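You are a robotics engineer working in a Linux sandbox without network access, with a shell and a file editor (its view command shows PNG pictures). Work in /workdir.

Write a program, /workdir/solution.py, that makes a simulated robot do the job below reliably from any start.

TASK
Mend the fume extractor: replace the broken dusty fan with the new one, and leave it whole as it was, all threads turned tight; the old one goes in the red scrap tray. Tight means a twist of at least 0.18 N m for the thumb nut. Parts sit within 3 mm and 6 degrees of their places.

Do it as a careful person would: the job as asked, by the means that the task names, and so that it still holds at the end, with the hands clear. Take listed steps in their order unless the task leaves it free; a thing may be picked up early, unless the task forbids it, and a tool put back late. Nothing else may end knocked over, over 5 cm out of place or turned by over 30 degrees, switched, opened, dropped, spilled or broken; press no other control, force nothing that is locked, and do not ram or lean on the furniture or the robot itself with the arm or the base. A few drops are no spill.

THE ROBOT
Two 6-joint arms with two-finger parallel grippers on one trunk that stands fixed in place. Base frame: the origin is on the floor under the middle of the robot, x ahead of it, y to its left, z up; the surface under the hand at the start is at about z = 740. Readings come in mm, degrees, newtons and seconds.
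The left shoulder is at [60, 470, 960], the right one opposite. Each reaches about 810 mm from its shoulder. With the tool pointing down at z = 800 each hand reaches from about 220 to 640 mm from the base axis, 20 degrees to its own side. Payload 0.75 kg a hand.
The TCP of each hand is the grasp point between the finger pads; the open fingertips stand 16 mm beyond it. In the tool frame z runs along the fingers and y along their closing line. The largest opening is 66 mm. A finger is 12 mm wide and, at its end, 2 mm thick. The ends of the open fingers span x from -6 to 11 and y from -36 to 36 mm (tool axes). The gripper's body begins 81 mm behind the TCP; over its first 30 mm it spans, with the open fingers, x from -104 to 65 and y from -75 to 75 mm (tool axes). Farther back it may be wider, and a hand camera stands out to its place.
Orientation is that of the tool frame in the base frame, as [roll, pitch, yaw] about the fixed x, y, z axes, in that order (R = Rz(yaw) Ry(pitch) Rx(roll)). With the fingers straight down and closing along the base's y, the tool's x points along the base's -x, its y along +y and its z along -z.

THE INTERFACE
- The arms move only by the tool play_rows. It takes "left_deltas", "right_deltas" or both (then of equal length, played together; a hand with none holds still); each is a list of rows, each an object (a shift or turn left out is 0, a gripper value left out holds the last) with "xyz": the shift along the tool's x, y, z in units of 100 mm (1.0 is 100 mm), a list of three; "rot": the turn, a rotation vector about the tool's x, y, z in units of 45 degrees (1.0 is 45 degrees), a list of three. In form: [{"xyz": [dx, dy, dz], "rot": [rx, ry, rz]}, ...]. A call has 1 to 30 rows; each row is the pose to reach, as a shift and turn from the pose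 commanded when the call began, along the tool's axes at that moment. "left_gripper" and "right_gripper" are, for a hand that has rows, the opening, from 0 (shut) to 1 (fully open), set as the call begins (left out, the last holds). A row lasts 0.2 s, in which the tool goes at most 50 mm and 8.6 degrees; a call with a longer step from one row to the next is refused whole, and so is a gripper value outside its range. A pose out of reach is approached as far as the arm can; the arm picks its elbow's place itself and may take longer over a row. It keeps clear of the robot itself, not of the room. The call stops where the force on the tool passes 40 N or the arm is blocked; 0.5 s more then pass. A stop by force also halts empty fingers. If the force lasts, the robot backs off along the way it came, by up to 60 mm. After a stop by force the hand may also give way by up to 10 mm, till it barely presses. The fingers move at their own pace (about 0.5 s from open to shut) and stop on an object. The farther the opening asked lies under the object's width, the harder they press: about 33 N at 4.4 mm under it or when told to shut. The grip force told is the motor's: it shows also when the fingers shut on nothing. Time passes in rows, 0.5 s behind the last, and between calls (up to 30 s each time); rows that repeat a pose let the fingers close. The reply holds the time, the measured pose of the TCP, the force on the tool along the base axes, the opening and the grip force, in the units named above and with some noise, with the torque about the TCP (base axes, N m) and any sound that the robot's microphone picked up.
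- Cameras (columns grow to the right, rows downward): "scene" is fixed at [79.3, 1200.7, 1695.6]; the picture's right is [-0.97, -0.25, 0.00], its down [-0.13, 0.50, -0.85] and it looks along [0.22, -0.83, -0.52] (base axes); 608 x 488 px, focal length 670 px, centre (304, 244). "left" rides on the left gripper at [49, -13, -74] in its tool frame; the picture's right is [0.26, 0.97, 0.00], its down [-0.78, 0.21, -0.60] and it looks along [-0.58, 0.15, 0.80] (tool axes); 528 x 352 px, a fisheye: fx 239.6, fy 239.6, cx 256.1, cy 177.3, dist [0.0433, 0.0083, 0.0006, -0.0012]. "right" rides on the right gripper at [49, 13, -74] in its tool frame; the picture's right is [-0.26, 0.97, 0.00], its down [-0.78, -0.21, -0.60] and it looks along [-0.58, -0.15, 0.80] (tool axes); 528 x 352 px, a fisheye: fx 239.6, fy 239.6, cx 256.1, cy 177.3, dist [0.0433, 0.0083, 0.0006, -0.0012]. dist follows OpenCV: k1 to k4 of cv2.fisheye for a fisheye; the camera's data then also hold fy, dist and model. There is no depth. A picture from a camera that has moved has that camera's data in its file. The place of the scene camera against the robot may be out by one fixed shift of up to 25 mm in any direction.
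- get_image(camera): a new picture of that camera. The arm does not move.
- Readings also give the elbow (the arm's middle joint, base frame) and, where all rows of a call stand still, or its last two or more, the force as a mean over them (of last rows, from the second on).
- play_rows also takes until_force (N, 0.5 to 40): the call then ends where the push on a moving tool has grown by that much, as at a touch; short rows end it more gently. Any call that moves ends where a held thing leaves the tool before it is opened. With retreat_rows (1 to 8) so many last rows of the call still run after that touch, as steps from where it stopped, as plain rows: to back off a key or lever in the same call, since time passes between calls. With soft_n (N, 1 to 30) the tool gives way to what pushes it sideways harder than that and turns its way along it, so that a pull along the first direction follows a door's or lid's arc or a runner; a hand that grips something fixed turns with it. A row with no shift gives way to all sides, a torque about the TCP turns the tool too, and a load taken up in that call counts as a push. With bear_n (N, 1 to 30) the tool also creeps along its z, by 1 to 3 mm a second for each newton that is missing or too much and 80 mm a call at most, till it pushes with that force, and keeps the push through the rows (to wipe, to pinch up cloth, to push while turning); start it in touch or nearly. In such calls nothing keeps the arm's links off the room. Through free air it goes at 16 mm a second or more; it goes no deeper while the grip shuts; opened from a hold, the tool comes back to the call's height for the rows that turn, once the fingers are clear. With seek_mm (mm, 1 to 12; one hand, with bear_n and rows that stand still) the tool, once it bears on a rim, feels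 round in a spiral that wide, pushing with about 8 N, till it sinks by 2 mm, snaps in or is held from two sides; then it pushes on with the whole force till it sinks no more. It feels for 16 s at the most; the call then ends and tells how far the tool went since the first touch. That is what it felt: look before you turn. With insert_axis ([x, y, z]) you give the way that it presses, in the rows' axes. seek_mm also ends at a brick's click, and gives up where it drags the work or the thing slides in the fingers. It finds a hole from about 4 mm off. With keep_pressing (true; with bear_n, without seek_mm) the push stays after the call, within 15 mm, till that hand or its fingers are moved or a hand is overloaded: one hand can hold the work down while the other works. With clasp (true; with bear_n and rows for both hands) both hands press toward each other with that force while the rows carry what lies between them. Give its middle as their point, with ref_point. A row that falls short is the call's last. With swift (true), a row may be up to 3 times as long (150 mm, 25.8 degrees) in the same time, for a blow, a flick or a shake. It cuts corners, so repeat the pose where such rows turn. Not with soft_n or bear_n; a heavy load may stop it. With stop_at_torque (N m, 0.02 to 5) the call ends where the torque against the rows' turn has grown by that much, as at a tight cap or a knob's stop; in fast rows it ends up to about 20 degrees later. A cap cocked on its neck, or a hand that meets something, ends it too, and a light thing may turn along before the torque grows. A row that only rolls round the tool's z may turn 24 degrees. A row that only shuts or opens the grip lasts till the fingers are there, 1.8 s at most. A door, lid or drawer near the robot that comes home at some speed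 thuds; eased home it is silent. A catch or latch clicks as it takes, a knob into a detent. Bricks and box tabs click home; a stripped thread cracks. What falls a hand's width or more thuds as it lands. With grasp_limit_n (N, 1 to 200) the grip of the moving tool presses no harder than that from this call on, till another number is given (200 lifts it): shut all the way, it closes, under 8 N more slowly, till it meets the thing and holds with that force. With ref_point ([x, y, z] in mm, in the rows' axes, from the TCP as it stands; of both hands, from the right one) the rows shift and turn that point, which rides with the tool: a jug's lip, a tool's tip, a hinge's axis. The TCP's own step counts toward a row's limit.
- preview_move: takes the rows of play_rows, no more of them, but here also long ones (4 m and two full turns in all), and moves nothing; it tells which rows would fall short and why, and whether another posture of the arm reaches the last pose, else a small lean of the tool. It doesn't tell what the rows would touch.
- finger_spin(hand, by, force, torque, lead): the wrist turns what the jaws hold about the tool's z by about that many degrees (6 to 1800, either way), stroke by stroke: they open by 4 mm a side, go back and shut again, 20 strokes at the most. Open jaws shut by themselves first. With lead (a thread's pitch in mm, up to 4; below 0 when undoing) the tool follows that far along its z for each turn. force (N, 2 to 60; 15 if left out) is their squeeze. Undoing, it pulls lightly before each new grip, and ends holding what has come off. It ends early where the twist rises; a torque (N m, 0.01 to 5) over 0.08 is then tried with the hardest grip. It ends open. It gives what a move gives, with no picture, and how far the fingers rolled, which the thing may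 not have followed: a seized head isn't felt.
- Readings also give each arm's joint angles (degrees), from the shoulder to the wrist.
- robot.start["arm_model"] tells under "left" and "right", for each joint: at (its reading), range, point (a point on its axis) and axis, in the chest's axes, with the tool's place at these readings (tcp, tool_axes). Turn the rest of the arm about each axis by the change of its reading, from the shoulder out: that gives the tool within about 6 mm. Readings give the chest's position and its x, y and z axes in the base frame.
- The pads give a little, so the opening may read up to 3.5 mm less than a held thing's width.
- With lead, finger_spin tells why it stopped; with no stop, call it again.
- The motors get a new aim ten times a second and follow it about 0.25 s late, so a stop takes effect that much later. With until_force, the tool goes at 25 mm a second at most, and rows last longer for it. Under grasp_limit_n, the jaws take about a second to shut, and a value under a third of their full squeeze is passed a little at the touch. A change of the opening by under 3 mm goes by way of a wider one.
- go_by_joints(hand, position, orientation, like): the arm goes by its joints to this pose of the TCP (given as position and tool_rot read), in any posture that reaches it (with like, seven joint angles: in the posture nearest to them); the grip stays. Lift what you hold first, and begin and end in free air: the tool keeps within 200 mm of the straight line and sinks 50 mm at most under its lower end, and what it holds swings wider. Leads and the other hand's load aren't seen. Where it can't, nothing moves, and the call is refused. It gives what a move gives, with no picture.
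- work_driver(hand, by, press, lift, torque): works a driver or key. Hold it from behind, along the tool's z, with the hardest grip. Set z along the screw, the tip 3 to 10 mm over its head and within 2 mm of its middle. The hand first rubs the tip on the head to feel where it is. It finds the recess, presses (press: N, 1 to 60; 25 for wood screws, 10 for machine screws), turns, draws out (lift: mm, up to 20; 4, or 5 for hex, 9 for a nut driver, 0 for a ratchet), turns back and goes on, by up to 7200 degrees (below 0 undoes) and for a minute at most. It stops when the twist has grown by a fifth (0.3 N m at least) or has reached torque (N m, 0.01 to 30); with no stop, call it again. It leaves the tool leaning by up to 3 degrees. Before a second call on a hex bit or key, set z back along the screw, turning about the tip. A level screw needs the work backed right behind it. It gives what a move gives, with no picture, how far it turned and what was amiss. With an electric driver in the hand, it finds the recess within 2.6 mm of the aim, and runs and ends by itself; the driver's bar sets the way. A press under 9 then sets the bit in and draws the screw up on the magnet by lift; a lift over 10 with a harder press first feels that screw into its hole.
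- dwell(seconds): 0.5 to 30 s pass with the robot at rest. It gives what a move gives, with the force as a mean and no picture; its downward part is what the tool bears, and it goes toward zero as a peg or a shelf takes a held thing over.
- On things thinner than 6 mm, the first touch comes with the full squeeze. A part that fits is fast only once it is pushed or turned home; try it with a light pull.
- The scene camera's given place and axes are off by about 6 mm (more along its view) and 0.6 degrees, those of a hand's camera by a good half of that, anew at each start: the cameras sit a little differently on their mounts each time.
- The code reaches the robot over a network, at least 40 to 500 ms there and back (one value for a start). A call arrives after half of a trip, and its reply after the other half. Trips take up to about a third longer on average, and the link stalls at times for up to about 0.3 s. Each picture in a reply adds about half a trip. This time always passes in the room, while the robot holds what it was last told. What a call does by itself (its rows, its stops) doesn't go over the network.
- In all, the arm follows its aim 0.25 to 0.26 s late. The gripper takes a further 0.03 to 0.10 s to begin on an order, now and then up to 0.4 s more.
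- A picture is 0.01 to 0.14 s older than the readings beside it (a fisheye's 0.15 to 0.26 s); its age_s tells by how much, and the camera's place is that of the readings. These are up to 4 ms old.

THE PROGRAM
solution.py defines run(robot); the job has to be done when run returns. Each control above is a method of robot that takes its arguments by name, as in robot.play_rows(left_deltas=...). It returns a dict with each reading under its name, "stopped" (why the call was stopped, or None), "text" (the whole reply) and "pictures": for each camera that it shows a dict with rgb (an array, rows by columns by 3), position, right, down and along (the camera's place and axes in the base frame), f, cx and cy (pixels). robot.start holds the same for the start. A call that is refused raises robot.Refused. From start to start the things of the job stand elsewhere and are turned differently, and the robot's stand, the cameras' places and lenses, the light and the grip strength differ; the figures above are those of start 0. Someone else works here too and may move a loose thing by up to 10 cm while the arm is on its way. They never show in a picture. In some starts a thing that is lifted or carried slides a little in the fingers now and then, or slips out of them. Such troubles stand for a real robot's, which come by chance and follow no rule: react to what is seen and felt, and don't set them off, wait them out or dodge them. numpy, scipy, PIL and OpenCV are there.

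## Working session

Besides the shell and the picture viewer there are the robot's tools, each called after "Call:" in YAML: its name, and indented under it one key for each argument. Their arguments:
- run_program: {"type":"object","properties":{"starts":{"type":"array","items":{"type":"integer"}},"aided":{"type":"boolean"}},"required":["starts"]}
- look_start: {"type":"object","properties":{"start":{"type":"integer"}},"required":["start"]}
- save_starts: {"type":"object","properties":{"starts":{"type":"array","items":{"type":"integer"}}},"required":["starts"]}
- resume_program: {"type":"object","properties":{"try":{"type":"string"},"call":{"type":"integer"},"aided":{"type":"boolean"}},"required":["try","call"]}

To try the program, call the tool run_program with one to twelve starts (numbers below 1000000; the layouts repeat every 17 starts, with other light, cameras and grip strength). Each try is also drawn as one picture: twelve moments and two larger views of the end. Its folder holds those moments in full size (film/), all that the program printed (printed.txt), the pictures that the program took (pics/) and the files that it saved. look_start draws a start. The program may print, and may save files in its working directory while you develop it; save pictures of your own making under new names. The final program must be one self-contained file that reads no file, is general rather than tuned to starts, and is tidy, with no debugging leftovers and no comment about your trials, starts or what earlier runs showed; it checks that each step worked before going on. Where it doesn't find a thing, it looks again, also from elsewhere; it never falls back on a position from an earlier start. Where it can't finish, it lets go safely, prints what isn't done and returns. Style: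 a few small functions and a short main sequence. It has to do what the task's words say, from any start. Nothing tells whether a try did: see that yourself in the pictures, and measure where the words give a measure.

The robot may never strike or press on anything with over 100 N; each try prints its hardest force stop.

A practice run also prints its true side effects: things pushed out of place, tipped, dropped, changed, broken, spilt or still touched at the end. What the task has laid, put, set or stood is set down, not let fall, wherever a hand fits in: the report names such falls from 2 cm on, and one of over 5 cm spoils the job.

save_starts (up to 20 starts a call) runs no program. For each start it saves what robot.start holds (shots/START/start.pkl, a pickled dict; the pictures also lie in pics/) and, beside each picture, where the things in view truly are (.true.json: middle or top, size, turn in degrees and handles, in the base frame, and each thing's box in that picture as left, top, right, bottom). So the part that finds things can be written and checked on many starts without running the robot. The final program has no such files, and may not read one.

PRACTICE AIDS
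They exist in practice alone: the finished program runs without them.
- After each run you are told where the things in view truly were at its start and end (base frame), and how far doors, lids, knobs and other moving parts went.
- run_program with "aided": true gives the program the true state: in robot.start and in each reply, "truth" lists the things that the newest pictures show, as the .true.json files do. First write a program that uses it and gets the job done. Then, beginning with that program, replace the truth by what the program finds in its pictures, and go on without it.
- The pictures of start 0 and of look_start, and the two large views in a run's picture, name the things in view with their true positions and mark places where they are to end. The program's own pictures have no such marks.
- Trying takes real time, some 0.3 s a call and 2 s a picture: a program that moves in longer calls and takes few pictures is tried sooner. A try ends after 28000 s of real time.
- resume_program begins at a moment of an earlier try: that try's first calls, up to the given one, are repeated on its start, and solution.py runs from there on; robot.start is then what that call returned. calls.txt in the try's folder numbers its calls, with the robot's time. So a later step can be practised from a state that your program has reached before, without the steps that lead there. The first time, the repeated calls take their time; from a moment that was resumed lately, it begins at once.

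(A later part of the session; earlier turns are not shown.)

```bash
cd /workdir; cat src/a_geo.py src/b_parts.py
```

```text
"""Replaces the fan of a fume extractor, guided by the hand cameras."""
from contextlib import suppress
from dataclasses import dataclass, replace
from itertools import product

import cv2
import numpy as np
from numpy.linalg import inv, norm
from scipy.linalg import null_space
from scipy.ndimage import map_coordinates, median_filter
from scipy.optimize import least_squares
from scipy.spatial import ConvexHull
from scipy.spatial.transform import Rotation

TABLE = 740.0
DOWN = np.diag([-1.0, 1, -1, 1])


class Trouble(Exception):
    """A step did not work."""


# Poses are 4 x 4 matrices, in mm; angles are in degrees.

def frame(R, p):
    T = np.eye(4)
    T[:3, :3], T[:3, 3] = R, p
    return T


def turn(radians):
    return cv2.Rodrigues(np.asarray(radians, float))[0]


def rotvec(R):
    return Rotation.from_matrix(R).as_rotvec()


def flat(x=0.0, y=0.0, z=0.0, yaw=0.0):
    return frame(turn([0, 0, np.radians(yaw)]), [x, y, z])


def pitch(angle):
    return frame(turn([0, np.radians(angle), 0]), 0)


def carry(T, points):
    return np.asarray(points, float) @ T[:3, :3].T + T[:3, 3]


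def up(T, height):
    return flat(z=height) @ T


def yaw_of(T):
    return np.degrees(np.arctan2(T[1, 0] - T[0, 1], T[0, 0] + T[1, 1]))


def tilt_of(T):
    return np.degrees(np.arccos(min(1, abs(T[2, 2]))))


def angle_of(T):
    return np.degrees(norm(rotvec(T[:3, :3])))


def level(T):
    return flat(*T[:3, 3], yaw_of(T))


def wrap(angle, period=360):
    return (angle + period / 2) % period - period / 2


def apart(A, B):
    return norm(A[:2, 3] - B[:2, 3])


# An edge model has one row a point: place, outward normal, tangent, sign of the step in tone going
# outward (0: either), and whether it shows only toward the camera (1), only away (-1) or always (0).

def line(a, b, out, sign, n, side=0):
    a, b = np.array(a, float), np.array(b, float)
    rest = np.r_[out, (b - a) / norm(b - a), sign, side]
    return np.c_[a + np.outer((np.arange(n) + .5) / n, b - a), np.tile(rest, (n, 1))]


def box(w, h, sign, x=0, y=0, z=0, side=0, step=4):
    rows = []
    for s in (1, -1):
        u, v = x + s * w / 2, y + s * h / 2
        rows.append(line((x - w / 2, v, z), (x + w / 2, v, z), (0, s, 0), sign, max(1, w // step), side))
        rows.append(line((u, y - h / 2, z), (u, y + h / 2, z), (s, 0, 0), sign, max(1, h // step), side))
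    return np.vstack(rows)


def ring(r, sign, n, x=0, y=0, z=0, side=0):
    a = np.arange(n) * 2 * np.pi / n
    c, s, o = np.cos(a), np.sin(a), np.zeros(n)
    return np.c_[x + r * c, y + r * s, z + o, c, s, o, -s, c, o, o + sign, o + side]


def cylinder(r, *heights):
    return np.vstack([ring(r, 0, int(4 * r), z=z)[:, :3] for z in heights])


def outline(bodies, eye):
    """The edge model of the outline of two convex bodies, as seen from the eye."""
    def seen(points):
        return points @ across / (1 - points @ eye / (eye @ eye))[:, None]

    across, rows = null_space([eye]), []
    hulls = [ConvexHull(seen(body)) for body in bodies]
    for body, hull, other in zip(bodies, hulls, hulls[::-1]):
        own = np.vstack([line(a, b, across @ out, -1, 1 + int(norm(b - a) / 2))
                         for (a, b), out in zip(body[hull.simplices], hull.equations[:, :2])])
        rows.append(own[(seen(own[:, :3]) @ other.equations[:, :2].T + other.equations[:, 2]).max(1) > .5])
    return np.vstack(rows)


@dataclass(eq=False)
class Shape:
    """A kind of part. Its frame lies in the middle of its broad upper face."""
    edges: np.ndarray
    size: tuple = (0, 0)            # of that face
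    depth: float = 0.0              # from that face down to the underside
    period: int = 0                 # the turn after which it looks the same (0: round)
    handle: float = 0.0             # width of what the fingers take it by
    hold: float = 0.0               # height of the TCP over the face when it is held
    entry: float = 0.0              # height over its seat at which it enters the extractor
    grip_step: int = 15             # the turn between two ways to take it
    seat_step: int = 360            # the turn between two ways to put it in
    tone: tuple = (.33, .33, .33)   # weights of red, green and blue that bring its edges out
    colour: tuple = (1, 1, 1)       # weights whose sum is above 0 near its middle
    shiny: bool = False             # whether only the ratio of its colours can be trusted
    spread: tuple = (15, 15, 10, 5, 5, 5)   # how far a first guess at its pose may be corrected
    bodies: tuple = ()              # of a nut: the points of its disc and of its boss
    tilt: float = 0.0               # of a nut: how far its top is tipped over toward x

    @property
    def radius(self):
        return norm(self.size) / 2 if self.period else self.size[0] / 2

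    def edges_from(self, eye):
        if self.bodies:
            return outline(self.bodies, eye)
        return self.edges[((eye - self.edges[:, :3]) * self.edges[:, 3:6]).sum(1) * self.edges[:, 10] >= 0]

    def grey(self, rgb):
        return (70 * np.log(rgb + 8) if self.shiny else rgb) @ np.float32(self.tone)


SLOTS = [box(4, 32, 1, x, y) for x in range(-45, 46, 9) for y in (-32, 32)]
CORNER_HOLES = [ring(2.2, 1, 6, x, y) for x in (-35, 35) for y in (-35, 35)]
GRILLE = Shape(np.vstack([box(142, 122, 0), *SLOTS]), (142, 122), 4, 180, handle=23, hold=20, entry=21)
FILTER = Shape(np.vstack([box(104, 104, -1, side=-1), box(91, 37, 1, y=27), box(91, 37, 1, y=-27)]),
               (104, 104), 10.5, 180, handle=12, hold=18, entry=24.5, grip_step=180)
FAN = Shape(np.vstack([box(80, 80, 0, step=3), ring(37.5, 1, 48), *CORNER_HOLES, ring(16.5, -1, 32, z=12),
                       ring(13, 1, 32, z=12)]), (80, 80), 25, 90, handle=33, hold=18, entry=28, seat_step=90)
NEW_FAN = replace(FAN, colour=(-.68, 1, -.68))
NUT = Shape(ring(12.45, -1, 48), (26, 26), 15, 0, handle=24.5, hold=6, entry=10.5, seat_step=30, tone=(0, 1, -1),
            colour=(.5, .5, -1.7), shiny=True, spread=(15, 15, 1, 1, 1, 5),
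            bodies=(cylinder(12.47, 0, -9.3), cylinder(6.3, -9.3, -15)))
TRAY = Shape(np.vstack([box(150, 130, -1, side=-1), box(150, 130, -1, z=-30, side=1)]),
             (150, 130), 30, 180, tone=(1, -1, 0), colour=(1, -1.6, 0), spread=(15, 15, .02, .02, .02, 5))
# The extractor's frame is that of the grille in its place, also while it is open.
SHUT_HOUSING = replace(GRILLE, depth=81.5)
OPEN_HOUSING = replace(SHUT_HOUSING, tone=(-1, 0, 1), colour=(-1.35, 0, 1),
                       edges=np.vstack([box(142, 122, -1, z=-4.8), box(106, 106, 1, z=-4.8)]))
FILTER_SEAT, FAN_SEAT, STUDS = flat(z=-18.8), flat(z=-43), [flat(x, 0, 15.2) for x in (62, -62)]
STUD_HEIGHT, THREAD_TURNS, THREAD_PITCH = 17, 6, 1.0


def tipped(angle):
    """A nut's turn about the middle of its disc."""
    return flat(z=-4.65) @ pitch(angle) @ flat(z=4.65)


def lying_nut(tilt):
    bodies = tuple(carry(tipped(tilt), body) for body in NUT.bodies)
    depth = -np.vstack(bodies)[:, 2].min()
    return replace(NUT, bodies=bodies, tilt=tilt, depth=depth, hold=max(NUT.hold, 18.5 - depth), grip_step=180,
                   spread=(15, 15, .02, 1, 1, 5))


# A nut can rest upright, on the edges of its boss and its disc, on its rim, or upside down.
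NUT_RESTS = [NUT, lying_nut(43), lying_nut(90), replace(lying_nut(180), grip_step=15)]


def fingers(opening):
    rows = []
    for s in (1, -1):
        def at(x, y, z):
            return x, s * (opening / 2 + y), z
        rows += [line(at(-3.5, .58, 10), at(-20.1, 5.22, -35), (0, -s, 0), 1, 20),
                 line(at(-2.4, .1, 15.9), at(3.6, -.1, 16.1), (0, -s, 0), 1, 6),
                 line(at(9, 3.61, 13), at(13.25, 12.63, -8), (1, 0, 0), 1, 16)]
    return Shape(np.vstack(rows))


FINGER_HULLS = ([(-3.5, 0, 16), (4, 0, 16), (9, 3, 16), (15, 17, -18), (-20, 5, -35), (-36, 8, -76), (0, 25, -76)],
                [(15, 14, -16), (16, 31, -20), (20, 42, -38), (0, 80, -76), (-36, 20, -76)])
# Points on the underside of the gripper's body, on its camera, the wrist and the fingers' backs, in the tool's frame.
HAND = np.array([(x, y, -81) for x in np.linspace(-104, 65, 5) for y in np.linspace(-75, 75, 5)]
                + [(x, y, -58) for x in (45, 85) for y in (-30, 30)] + list(cylinder(55, -230)[::20])
                + [(x, y * (26 + .45 * h), 16 - h) for x in (-10, 10) for y in (-1, 1) for h in (0, 30, 60)])
```

```bash
cd /workdir; cat src/c_vision.py
```

```text
GRID = np.moveaxis(np.mgrid[140:700:4, -900:300:4], 0, -1).astype(float)     # places on the table


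def distances(T):
    return norm(GRID - T[:2, 3], axis=2)


def peak(values):
    return GRID[np.unravel_index(values.argmax(), values.shape)]


class View:
    """A picture of a hand camera, with the camera's pose and what hides the room in it."""

    def __init__(self, picture, pose):
        self.picture, self.pose = picture, pose
        self.rgb = cv2.GaussianBlur(picture["rgb"].astype(np.float32), (0, 0), .7)
        v, u = np.indices(self.rgb.shape[:2])
        self.clear = (np.hypot(u - picture["cx"], v - picture["cy"]) < 1.1 * picture["f"]).astype(np.uint8)
        self.clear[:3] = self.clear[-3:] = self.clear[:, :3] = self.clear[:, -3:] = 0

    def pixels(self, points):
        p, (x, y, z) = self.picture, np.moveaxis(carry(inv(self.pose), points), -1, 0)
        r = np.hypot(x, y) + 1e-9
        t = np.arctan2(r, z)
        s = t * np.polyval([*p["dist"][::-1], 1], np.minimum(t * t, 2)) / r
        return np.stack([p["cx"] + p["f"] * s * x, p["cy"] + p["fy"] * s * y], -1)

    def hide(self, corners):
        """Leaves out the part of the picture that the convex body with these corners covers."""
        corners, t = np.array(corners), np.linspace(0, 1, 6)[:, None, None, None]
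        uv = self.pixels((t * corners + (1 - t) * corners[:, None]).reshape(-1, 3))
        hull = cv2.convexHull(np.round(uv).astype(np.int32))
        cv2.fillConvexPoly(self.clear, hull, 0)
        cv2.polylines(self.clear, [hull], True, 0, 5)

    def hide_fingers(self, tool, opening):
        """Leaves out the fingers, and uses their grey to take the light's colour out of the picture."""
        before = self.clear.copy()
        for hull in FINGER_HULLS:
            for side in (1, -1):
                self.hide(carry(tool, (hull + np.array([0, opening / 2, 0])) * [1, side, 1]))
        tint = np.median(self.rgb[before > self.clear], axis=0)
        self.rgb *= tint[1] / tint

    def from_above(self, xy, z):
        """The colours at these places of a level plane, and where they are in view."""
        uv = self.pixels(np.dstack([xy, np.full(xy.shape[:2], z)])).astype(np.float32)
        return cv2.remap(self.rgb, uv, None, cv2.INTER_LINEAR), cv2.remap(self.clear, uv, None, cv2.INTER_NEAREST) > 0

    def edges(self, image, T, model, reach):
        """The strongest edge across each point of the model: pixel, normal, whether found, whether in view."""
        points, out = carry(T, model[:, :3]), model[:, 3:6] @ T[:3, :3].T
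        uv = self.pixels(points)
        normal = (self.pixels(points + .1 * model[:, 6:9] @ T[:3, :3].T) - uv) @ [[0, -1], [1, 0]]
        normal *= (np.sign(((self.pixels(points + .1 * out) - uv) * normal).sum(1)) / norm(normal, axis=1))[:, None]
        steps = np.arange(-reach - 1, reach + 1.01, .5)
        along = uv[:, None] + steps[:, None] * normal[:, None]
        profile = map_coordinates(image, [along[..., 1], along[..., 0]], order=1, mode="nearest")
        slope = profile[:, 2:] - profile[:, :-2]
        slope = np.where(model[:, 9:10] == 0, abs(slope), slope * model[:, 9:10])
        crests = slope[:, 1:-1] * (slope[:, 1:-1] >= np.maximum(slope[:, :-2], slope[:, 2:]))
        k = np.argmax(crests * np.exp(-.35 * (steps[2:-2] / reach) ** 2), 1) + 1
        a, b, c = (slope[np.arange(len(k)), k + i] for i in (-1, 0, 1))
        offset = steps[k + 1] + .5 * np.clip(.5 * (a - c) / np.minimum(a - 2 * b + c, -1e-6), -1, 1)
        shown = map_coordinates(self.clear, uv.T[::-1], order=0) > 0
        return uv + offset[:, None] * normal, normal, shown & (b > 2.5) & (b >= a) & (b >= c), shown

    def fit(self, shape, guess, spread, reaches=(6, 4, 3, 2)):
        """The pose near the guess (spread: in mm and degrees) that lays the shape on the picture's edges,
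        and the share of its points that then lie on one."""
        model, image, v = shape.edges_from(carry(inv(guess), self.pose[:3, 3])), shape.grey(self.rgb), np.zeros(7)
        prior = np.r_[.5 / np.array(spread[:3]), .5 / np.radians(spread[3:]), 1] ** 2

        def pose(v):
            return guess @ frame(turn(v[3:6]), v[:3])

        def misses(v):
            gap = self.pixels(carry(pose(v), model[found, :3])) - uv[found]
            return (gap * normal[found]).sum(1) + v[6] * model[found, 9] * (not shape.shiny)

        for reach in reaches:
            uv, normal, found, shown = self.edges(image, pose(v), model, reach)
            if found.sum() < 12:
                return guess, 0.0
            for _ in range(3):
                r = misses(v)
                J = np.array([(misses(v + d) - r) / 1e-4 for d in 1e-4 * np.eye(7)]).T
                w = 1 / (1 + (r / (.2 * reach)) ** 2)
                v = v - np.linalg.solve(J.T @ (J * w[:, None]) + np.diag(prior), J.T @ (w * r) + prior * v)
        return pose(v), (abs(misses(v)) < (1 if shape.shiny else .7)).sum() / max(shown.sum(), .35 * len(model))

    def candidates(self, shape, near, radius, swing, count):
        """Level poses, within radius and swing of near, at which the picture looks most like the shape."""
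        model = shape.edges[shape.edges[:, 2] == shape.edges[0, 2]]
        cell = max(1.0, norm(self.pose[:3, 3] - near[:3, 3]) / 240)
        half, span = int(shape.radius / cell) + 2, int(radius / cell)
        grid = np.moveaxis(np.mgrid[-span - half:span + half + 1, -span - half:span + half + 1], 0, -1) * cell
        rgb, clear = self.from_above(grid + near[:2, 3], near[2, 3] + model[0, 2])
        gx, gy = np.gradient(shape.grey(rgb))
        strength = np.hypot(gx, gy) + 3
        gx, gy = gx / strength * clear, gy / strength * clear
        field = cv2.GaussianBlur(np.dstack([gx, gy, gx * gx - gy * gy, 2 * gx * gy]).astype(np.float32), (0, 0), .8)
        best, yaws, swing = -1.0, 0.0, min(swing, shape.period / 2)
        for yaw in yaw_of(near) + np.arange(-swing, swing + 1, 3):
            at = np.round(carry(flat(yaw=yaw), model[:, :3])[:, :2] / cell).astype(int) + half
            (nx, ny, _), sign = carry(flat(yaw=yaw), model[:, 3:6]).T, model[:, 9]
            kernel = np.zeros((2 * half + 1, 2 * half + 1, 4), np.float32)
            np.add.at(kernel, tuple(at.T), np.c_[sign * nx, sign * ny, np.c_[nx * nx - ny * ny, 2 * nx * ny] * (sign == 0)[:, None]])
            score = cv2.matchTemplate(field, kernel, cv2.TM_CCORR)
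            best, yaws = np.maximum(best, score), np.where(score > best, yaw, yaws)
        coloured = np.uint8((rgb @ np.float32(shape.colour) > 5) & clear)
        best *= cv2.dilate(coloured, np.ones((half + 2, half + 2)))[half:-half, half:-half]
        poses = []
        while len(poses) < count and best.max() > 0:
            i, j = np.unravel_index(best.argmax(), best.shape)
            poses.append(flat(*near[:3, 3] + np.array([i - span, j - span, 0]) * cell, yaws[i, j]))
            cv2.circle(best, (int(j), int(i)), int(5 / cell) + 1, -1, -1)
        return poses

    def matches(self, shape, near, radius, swing, spread):
        """Poses of the shape around near, each with its quality."""
        guesses = [level(near), *self.candidates(shape, near, radius, swing, 6)]
        return [self.fit(shape, T, spread, (4, 3, 2, 2)) for T in guesses]

    def brass(self, z):
        """How much yellower than their surroundings the places of GRID look at this height."""
        rgb, clear = self.from_above(GRID, z)
        tone = cv2.blur(70 * np.log((rgb[..., :2].min(2) + 8) / (rgb[..., 2] + 8)), (3, 3))
        return (tone - median_filter(tone, 13)) * clear * (rgb @ np.float32(NUT.colour) > 0)

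    def likeness(self, shape, T):
        """How well a nut's outline and dark hole fit the picture, at the pose shifted by -10 to 10 mm each way."""
        def shadow(*bodies):
            image = np.zeros((204, 204), np.float32)
            for body in bodies:
                rays = carry(axis, body) - eye
                places = eye + rays * (z - eye[2]) / rays[:, 2:] - T[:3, 3]
                cv2.fillConvexPoly(image, cv2.convexHull(np.int32(102 + 4 * places[:, 1::-1])), 1)
            return cv2.GaussianBlur(cv2.resize(image, (51, 51), interpolation=cv2.INTER_AREA), (0, 0), 1.3)

        eye, axis, z = self.pose[:3, 3], T @ tipped(shape.tilt), T[2, 3] - 4.65
        rgb, _ = self.from_above(T[:2, 3] + np.moveaxis(np.mgrid[-35:36, -35:36], 0, -1), z)
        score = cv2.matchTemplate(shape.grey(rgb), shadow(*NUT.bodies), cv2.TM_CCOEFF_NORMED)
        facing = axis[:3, 2] @ (eye - T[:3, 3]) / norm(eye - T[:3, 3])
        if abs(facing) > .25:
            dark = cv2.morphologyEx(np.log(rgb[..., 1] + 8), cv2.MORPH_BLACKHAT, np.ones((11, 11)))
            hole = shadow(cylinder(2.5, 0 if facing > 0 else -NUT.depth))
            score += .07 * cv2.matchTemplate(dark, hole / hole.sum(), cv2.TM_CCORR)
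        return cv2.dilate(score, np.ones((3, 3)))

    def table_end(self):
        """The y up to which the table's wood is seen on the right. The wall stands there."""
        rgb, clear = self.from_above(GRID, TABLE)
        wood = clear & (rgb[..., 0] > 1.25 * rgb[..., 2])
        return min(GRID[0, wood.sum(0) > 25, 1], default=self.pose[1, 3] - 100)

    def clutter(self, z):
        """Which places of the table are well in view, and which of those are not bare."""
        rgb, clear = self.from_above(GRID, z)
        clear &= distances(flat(80) @ self.pose) < 290
        shade = np.log(rgb + 10)
        contrast = cv2.morphologyEx(shade, cv2.MORPH_GRADIENT, np.ones((3, 3)))
        even = clear & (contrast[..., 1] < .18) & (contrast.max(2) < .5)
        bare = even & (abs(shade[..., 1] - np.median(shade[even, 1])) < .55)
        rough = cv2.morphologyEx(np.uint8(clear & ~bare), cv2.MORPH_OPEN, np.ones((2, 2)))
        _, patches, stats, _ = cv2.connectedComponentsWithStats(rough)
        return clear, (rough > 0) & (stats[patches, cv2.CC_STAT_AREA] > 12)


def room_map(views, z):
    """For each place of GRID: how far around it the table is seen to be bare."""
    seen, cluttered = np.any([view.clutter(z) for view in views], axis=0)
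    room = 4 * cv2.distanceTransform(np.pad(np.uint8(seen & ~cluttered), 1), cv2.DIST_L2, 5)[1:-1, 1:-1]
    _, patches = cv2.connectedComponents(np.uint8(room > 16))
    below = np.array([distances(view.pose) < 90 for view in views]).any(0)
    return room * np.isin(patches, patches[below & (patches > 0)])
```

```bash
cd /workdir; cat src/d_arm.py; cat src/z_dev.py; cat dev/mk.sh; cat dev/t20.py
```

```text
class Arm:
    """One arm with its gripper and camera. Its poses are true ones: the readings plus the joints' offsets."""
    JOINTS = [0, 1, 3, 4, 5, 6]
    # How far each joint's command must lie from its goal, when it comes from above and from below.
    PLAY = [[-.15, -2.3, -.7, -.1, -.25, -.15], [.15, -.2, .1, .1, .25, .15]]

    def __init__(self, robot, hand):
        self.robot, self.hand = robot, hand
        model, chest = robot.start["arm_model"][hand], np.array(robot.start["chest position"])
        zero, points, axes = (np.array(model[k])[self.JOINTS] for k in ("at", "point", "axis"))
        # The left arm's joints are counted in the same sense as those of the right one.
        self.signs = np.array([-1, 1, 1, -1, 1, -1]) if hand == "left" else np.ones(6)
        self.zero, self.points, self.axes = zero * self.signs, points + chest, axes * (self.signs / norm(axes, axis=1))[:, None]
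        self.tool = frame(Rotation.from_matrix(np.transpose(model["tool_axes"])).as_matrix(), model["tcp"] + chest)
        self.shoulder, self.wall = flat(*self.points[1]), -np.inf
        self.offsets, self.play, self.load = np.zeros(6), np.array(self.PLAY), None
        self.read(robot.start)
        self.command = self.q + self.play.mean(0)
        self.camera = self.find_camera(robot.start["pictures"][hand])

    def read(self, reply):
        R = Rotation.from_euler("xyz", reply[self.hand + "_tool_rot"], degrees=True).as_matrix()
        angles = np.array(reply[self.hand + "_joint angles"])[self.JOINTS] * self.signs
        self.q = self.solve(frame(R, reply[self.hand + "_position"]), angles)
        self.opening, self.stopped = reply[self.hand + "_gripper_width"], reply.get("stopped")
        self.twist = -R[:, 2] @ reply[self.hand + "_wrist_torque"]
        self.reply = reply  # DEV

    def find_camera(self, picture):
        """The camera's true pose on the tool, from the outline of the fingers."""
        axes = Rotation.from_matrix(np.transpose([picture[k] for k in ("right", "down", "along")])).as_matrix()
        view = View(picture, inv(self.pose) @ frame(axes, picture["position"]))
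        shift, _ = max((view.fit(fingers(self.opening), flat(x, y, z), (4, 4, 4, .1, .1, .1), (6, 4, 2, 2))
                        for x in (-5, 0, 5) for y in (-4, 0, 4) for z in (-4, 0, 4)), key=lambda match: match[1])
        note("mount", self.hand, shift[:3, 3], _)  # DEV
        return inv(shift) @ view.pose

    def chain(self, q):
        """The tool's pose at these joint angles, and its change with each of them."""
        T, axes, points = np.eye(4), [], []
        for point, axis, angle in zip(self.points, self.axes, np.radians(q - self.zero)):
            axes.append(T[:3, :3] @ axis)
            points.append(carry(T, point))
            R = turn(axis * angle)
            T = T @ frame(R, point - R @ point)
        T = T @ self.tool
        return T, np.radians(np.c_[np.cross(axes, T[:3, 3] - np.array(points)), axes].T)

    def solve(self, T, q):
        for _ in range(40):
            F, J = self.chain(q)
            step = np.linalg.solve(J, np.r_[T[:3, 3] - F[:3, 3], rotvec(T[:3, :3] @ F[:3, :3].T)])
            q = q + step * min(1, 15 / (abs(step).max() + 1e-9))
            if abs(step).max() < 1e-3:
                break
        return q

    @property
    def pose(self):
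        return self.chain(self.q + self.offsets)[0]

    def bearing(self, T):
        x, y = T[:2, 3] - self.shoulder[:2, 3]
        return np.degrees(np.arctan2(y, x))

    def roll_for(self, T):
        return wrap(self.bearing(T @ flat(z=-200)) - yaw_of(T @ DOWN))

    def joints(self, T, near=None):
        if near is None:
            near = np.array([self.bearing(T @ flat(z=-200)), 25, 80, 0, 70, self.roll_for(T)])
        return self.solve(T, near + self.offsets) - self.offsets

    def reaches(self, T, stretch=597):
        wrist = T @ flat(z=-200)
        return (norm(wrist[:3, 3] - self.shoulder[:3, 3]) < stretch and apart(wrist, self.shoulder) > 130
                and abs(self.roll_for(T)) < 162 and carry(T, HAND)[:, 1].min() > self.wall + 10)

    def jump(self, T):
        """Goes through free air by the joints."""
        command = self.joints(T) + self.play.mean(0)
        F = self.chain(command)[0]
        self.read(self.robot.go_by_joints(
            hand=self.hand, position=F[:3, 3].tolist(), like=np.insert(command * self.signs, 2, 0).tolist(),
            orientation=Rotation.from_matrix(F[:3, :3]).as_euler("xyz", degrees=True).tolist()))
        self.command = command

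    def reset(self):
        """Forgets what was learnt of the joints' play, which a blocked move spoils."""
        self.play = np.array(self.PLAY)
        self.jump(self.pose)

    def play_rows(self, rows, command, opening=None, **options):
        """Plays rows that end at this joint command. Raises Trouble if the load is lost."""
        if opening is not None:
            options[self.hand + "_gripper"] = min(1, opening / 66)
        self.read(self.robot.play_rows(**{self.hand + "_deltas": rows}, **options))
        self.command = command
        if reason := self.stopped:
            self.jump(self.pose)    # A stop shifts the robot's own command; this makes it known again.
            self.stopped = reason
        if self.load and self.opening < self.load.shape.handle - 6:
            thing, self.load = self.load, None
            thing.pose = self.pose @ inv(thing.grasp)
            raise Trouble(f"the {thing.name} slipped out of the fingers")

    def rows(self, commands, **options):
        """Plays a list of joint commands, till its end or a stop."""
        path = []
        for a, b in zip([self.command, *commands], commands):
            S = inv(self.chain(a)[0]) @ self.chain(b)[0]
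            path += list(np.linspace(a, b, int(max(norm(S[:3, 3]) / 45, angle_of(S) / 8)) + 2)[1:])
        for i in range(0, len(path), 26):
            back, part = inv(self.chain(self.command)[0]), path[i:i + 26]
            steps = [back @ self.chain(q)[0] for q in part]
            self.play_rows([{"xyz": (S[:3, 3] / 100).tolist(), "rot": (rotvec(S[:3, :3]) * 4 / np.pi).tolist()}
                            for S in steps], part[-1], **options)
            if self.stopped:
                break

    def follow(self, poses, learn=False, **options):
        """Goes through the poses, with each joint's play taken up on the side that it moves to."""
        start, lead, commands, way, travel = self.q, self.command - self.q, [], np.zeros(6), np.zeros(6)
        q = start
        for T, near in poses:
            change = self.joints(T, q if near is None else near) - q
            sign = np.sign(change) * (abs(change) > .02)
            travel = np.where(sign * way < 0, 0, travel) + abs(change)
            way, q = np.where(sign != 0, sign, way), q + change
            lead = np.where(sign > 0, self.play[1], np.where(sign < 0, self.play[0], lead))
            commands.append(q + lead)
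        self.rows(commands + commands[-1:], **options)
        if learn and not self.stopped:
            side, j = (way > 0).astype(int), np.arange(6)
            error = self.command - self.q - self.play[side, j]
            telling = (way != 0) & ((abs(self.q - start) > .15) | (travel > 1) | (error * way > 0))
            LAGS.append((self.hand, self.q, way, abs(self.q - start), self.command - self.q, self.load and self.load.name))  # DEV
            self.play[side, j] += .6 * np.clip(error, -1, 1) * telling

    def move(self, T, step=25, learn=True, **options):
        """Goes along a straight line."""
        A, q0, q1 = self.pose, self.q, self.joints(T)
        swing = abs(q1[5] - q0[5] - q1[0] + q0[0]) + np.degrees(np.arccos(min(1, A[:3, 2] @ T[:3, 2])))
        count = int(max(norm(T[:3, 3] - A[:3, 3]) / step, swing / 6)) + 1
        poses = []
        for t in np.arange(1, count + 1) / count:
            q = q0 + t * (q1 - q0)
            poses.append((frame(self.chain(q + self.offsets)[0][:3, :3], A[:3, 3] + t * (T[:3, 3] - A[:3, 3])), q))
        self.follow(poses, learn, **options)

    def miss(self, T):
        """How far the tool is off the pose, in mm or degrees, with height counting half."""
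        return max(apart(self.pose, T), abs(self.pose - T)[2, 3] / 2, angle_of(self.pose @ inv(T)))

    def go(self, T, within=1.0, step=25):
        """Moves, and corrects till the tool rests at the pose."""
        for _ in range(6):
            if self.miss(T) < within:
                break
            self.move(T, step)
            if self.stopped:
                raise Trouble(f"the {self.hand} hand was stopped: {self.stopped}")
        if _ > 3: note("  go", _, within, self.pose[:3, 3] - T[:3, 3], self.miss(T))  # DEV

    def spin(self, angle, rate=23, **options):
        """Rolls the wrist: clockwise, as seen from above."""
        count = int(abs(angle) / rate) + 1
        rows = [{"rot": [0, 0, angle * (i + 1) / count / 45]} for i in range(count)]
        self.play_rows(rows, self.command + [0, 0, 0, 0, 0, angle], **options)

    def grip(self, opening):
        self.load = None
        self.rows([self.command] * 4, opening=opening)

    def sink(self):
        """Lets the arm's weight down, so that it follows what it holds rather than lifts it."""
        self.rows([np.r_[self.command[0], self.q[1:3] + self.play[1, 1:3], self.command[3:]]])

    def look(self):
        self.read(self.robot.dwell(seconds=.5))
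        view = View(self.robot.get_image(camera=self.hand)["pictures"][self.hand], self.pose @ self.camera)
        view.hide_fingers(self.pose, self.opening)
        keep(self, view)  # DEV
        return view


import pickle, os, json, traceback, time
np.set_printoptions(precision=2,suppress=True,linewidth=200)
LAGS=[];TXT=[];PICS=[];CALLS=[];COUNT=[0]
def ps(T): return f'{T[:3,3]} yaw {yaw_of(T):.1f} tilt {tilt_of(T):.1f}'
def note(*a): TXT.append(f'[{COUNT[0]}] '+' '.join(ps(x) if isinstance(x,np.ndarray) and x.shape==(4,4) else f'{x:.2f}' if isinstance(x,float) else str(x) for x in a))
def keep(arm,view): PICS.append(dict(call=COUNT[0],pic=dict(view.picture,T=view.pose),pose=arm.pose,q=arm.q,width=arm.opening,hand=arm.hand))
def tell(arm,tag):
    r,h=arm.reply,arm.hand
    note(tag,'t',r['time_s'],arm.pose[:3,3],'F',r.get(h+'_mean force',r[h+'_force']),'M',r[h+'_wrist_torque'],'w',arm.opening,'lag',arm.command-arm.q)
def truths(*names):
    for t in CALLS[-1][1].get('truth',[]):
        if any(n in t['name'] for n in names): note('   T',t['name'],t.get('centre'),t['yaw'],t.get('tilt'),t.get('foot_top_z'))
class Tap:
    def __init__(s,robot):
        s.robot,s.Refused,s.start,s.replay=robot,robot.Refused,robot.start,[]
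        if RESUME:
            if RESUME[0]: s.start,calls=pickle.load(open(f'/workdir/runs/{RESUME[0]}/calls.pkl','rb'));s.replay=calls[:RESUME[1]]
            else: COUNT[0]=RESUME[1]
    def __getattr__(s,name):
        def call(**kw):
            if s.replay:
                n,r=s.replay.pop(0);assert n==name,(n,name,COUNT)
            else: r=getattr(s.robot,name)(**kw)
            CALLS.append((name,r));COUNT[0]+=1
            extra=[l for l in r['text'].split('\n') if l and not l.startswith(('left_','right_','chest','time_s','taken','right joints','left joints'))]
            if extra: note('  >>',name,extra)
            return r
        return call
_run=globals().get('run')
def run(robot):
    tap=Tap(robot)
    try: (globals().get('trial') or _run)(tap)
    finally:
        note('cpu',time.process_time())
        open('log.txt','w').write('\n'.join(TXT)+'\n');pickle.dump((tap.start,CALLS),open('calls.pkl','wb'));pickle.dump(PICS,open('log.pkl','wb'));pickle.dump(LAGS,open('lags.pkl','wb'))
#!/bin/bash
# mk.sh trialfile|- [try call]
cd /workdir/src; R=None; [ -n "$3" ] && R="('$2',$3)"
(cat [a-y]_*.py; echo "RESUME=$R"; cat z_dev.py; [ "$1" != - ] && cat ../dev/$1) > ../solution.py; python3 -m py_compile ../solution.py
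def trial(robot):
    bench=Bench(robot);arm=bench.right;nut=bench.nuts[0]
    for s in [(survey,),(unscrew,nut),(lift_out,nut)]: persist(bench,*s)
    rng=np.random.default_rng(int(bench.housing.pose[0,3]))
    for k in range(2):
        try:
            bay=find_bay(bench,arm);nut.spot=up(bay,15);park(bench,arm,nut);nut.pose=flat(*nut.pose[:3,3],yaw_of(bay))
            goal=up(bay,17)@flat(yaw=180)@tipped(-80)
            take(bench,arm,nut,[goal])
            travel(bench,arm,up(goal,70)@nut.grasp)
            lean=rng.uniform(110,118) if k==0 else rng.uniform(60,100)
            arm.go(up(bay,17+60)@flat(yaw=180)@tipped(-lean)@nut.grasp,4);note('DROP',lean);nut.pose=arm.pose@inv(nut.grasp);arm.grip(45)
            free_hand(bench,arm)
            persist(bench,locate,nut)
        except Trouble as t:
            note('TROUBLE',t);arm.reset();free_hand(bench,arm)
```

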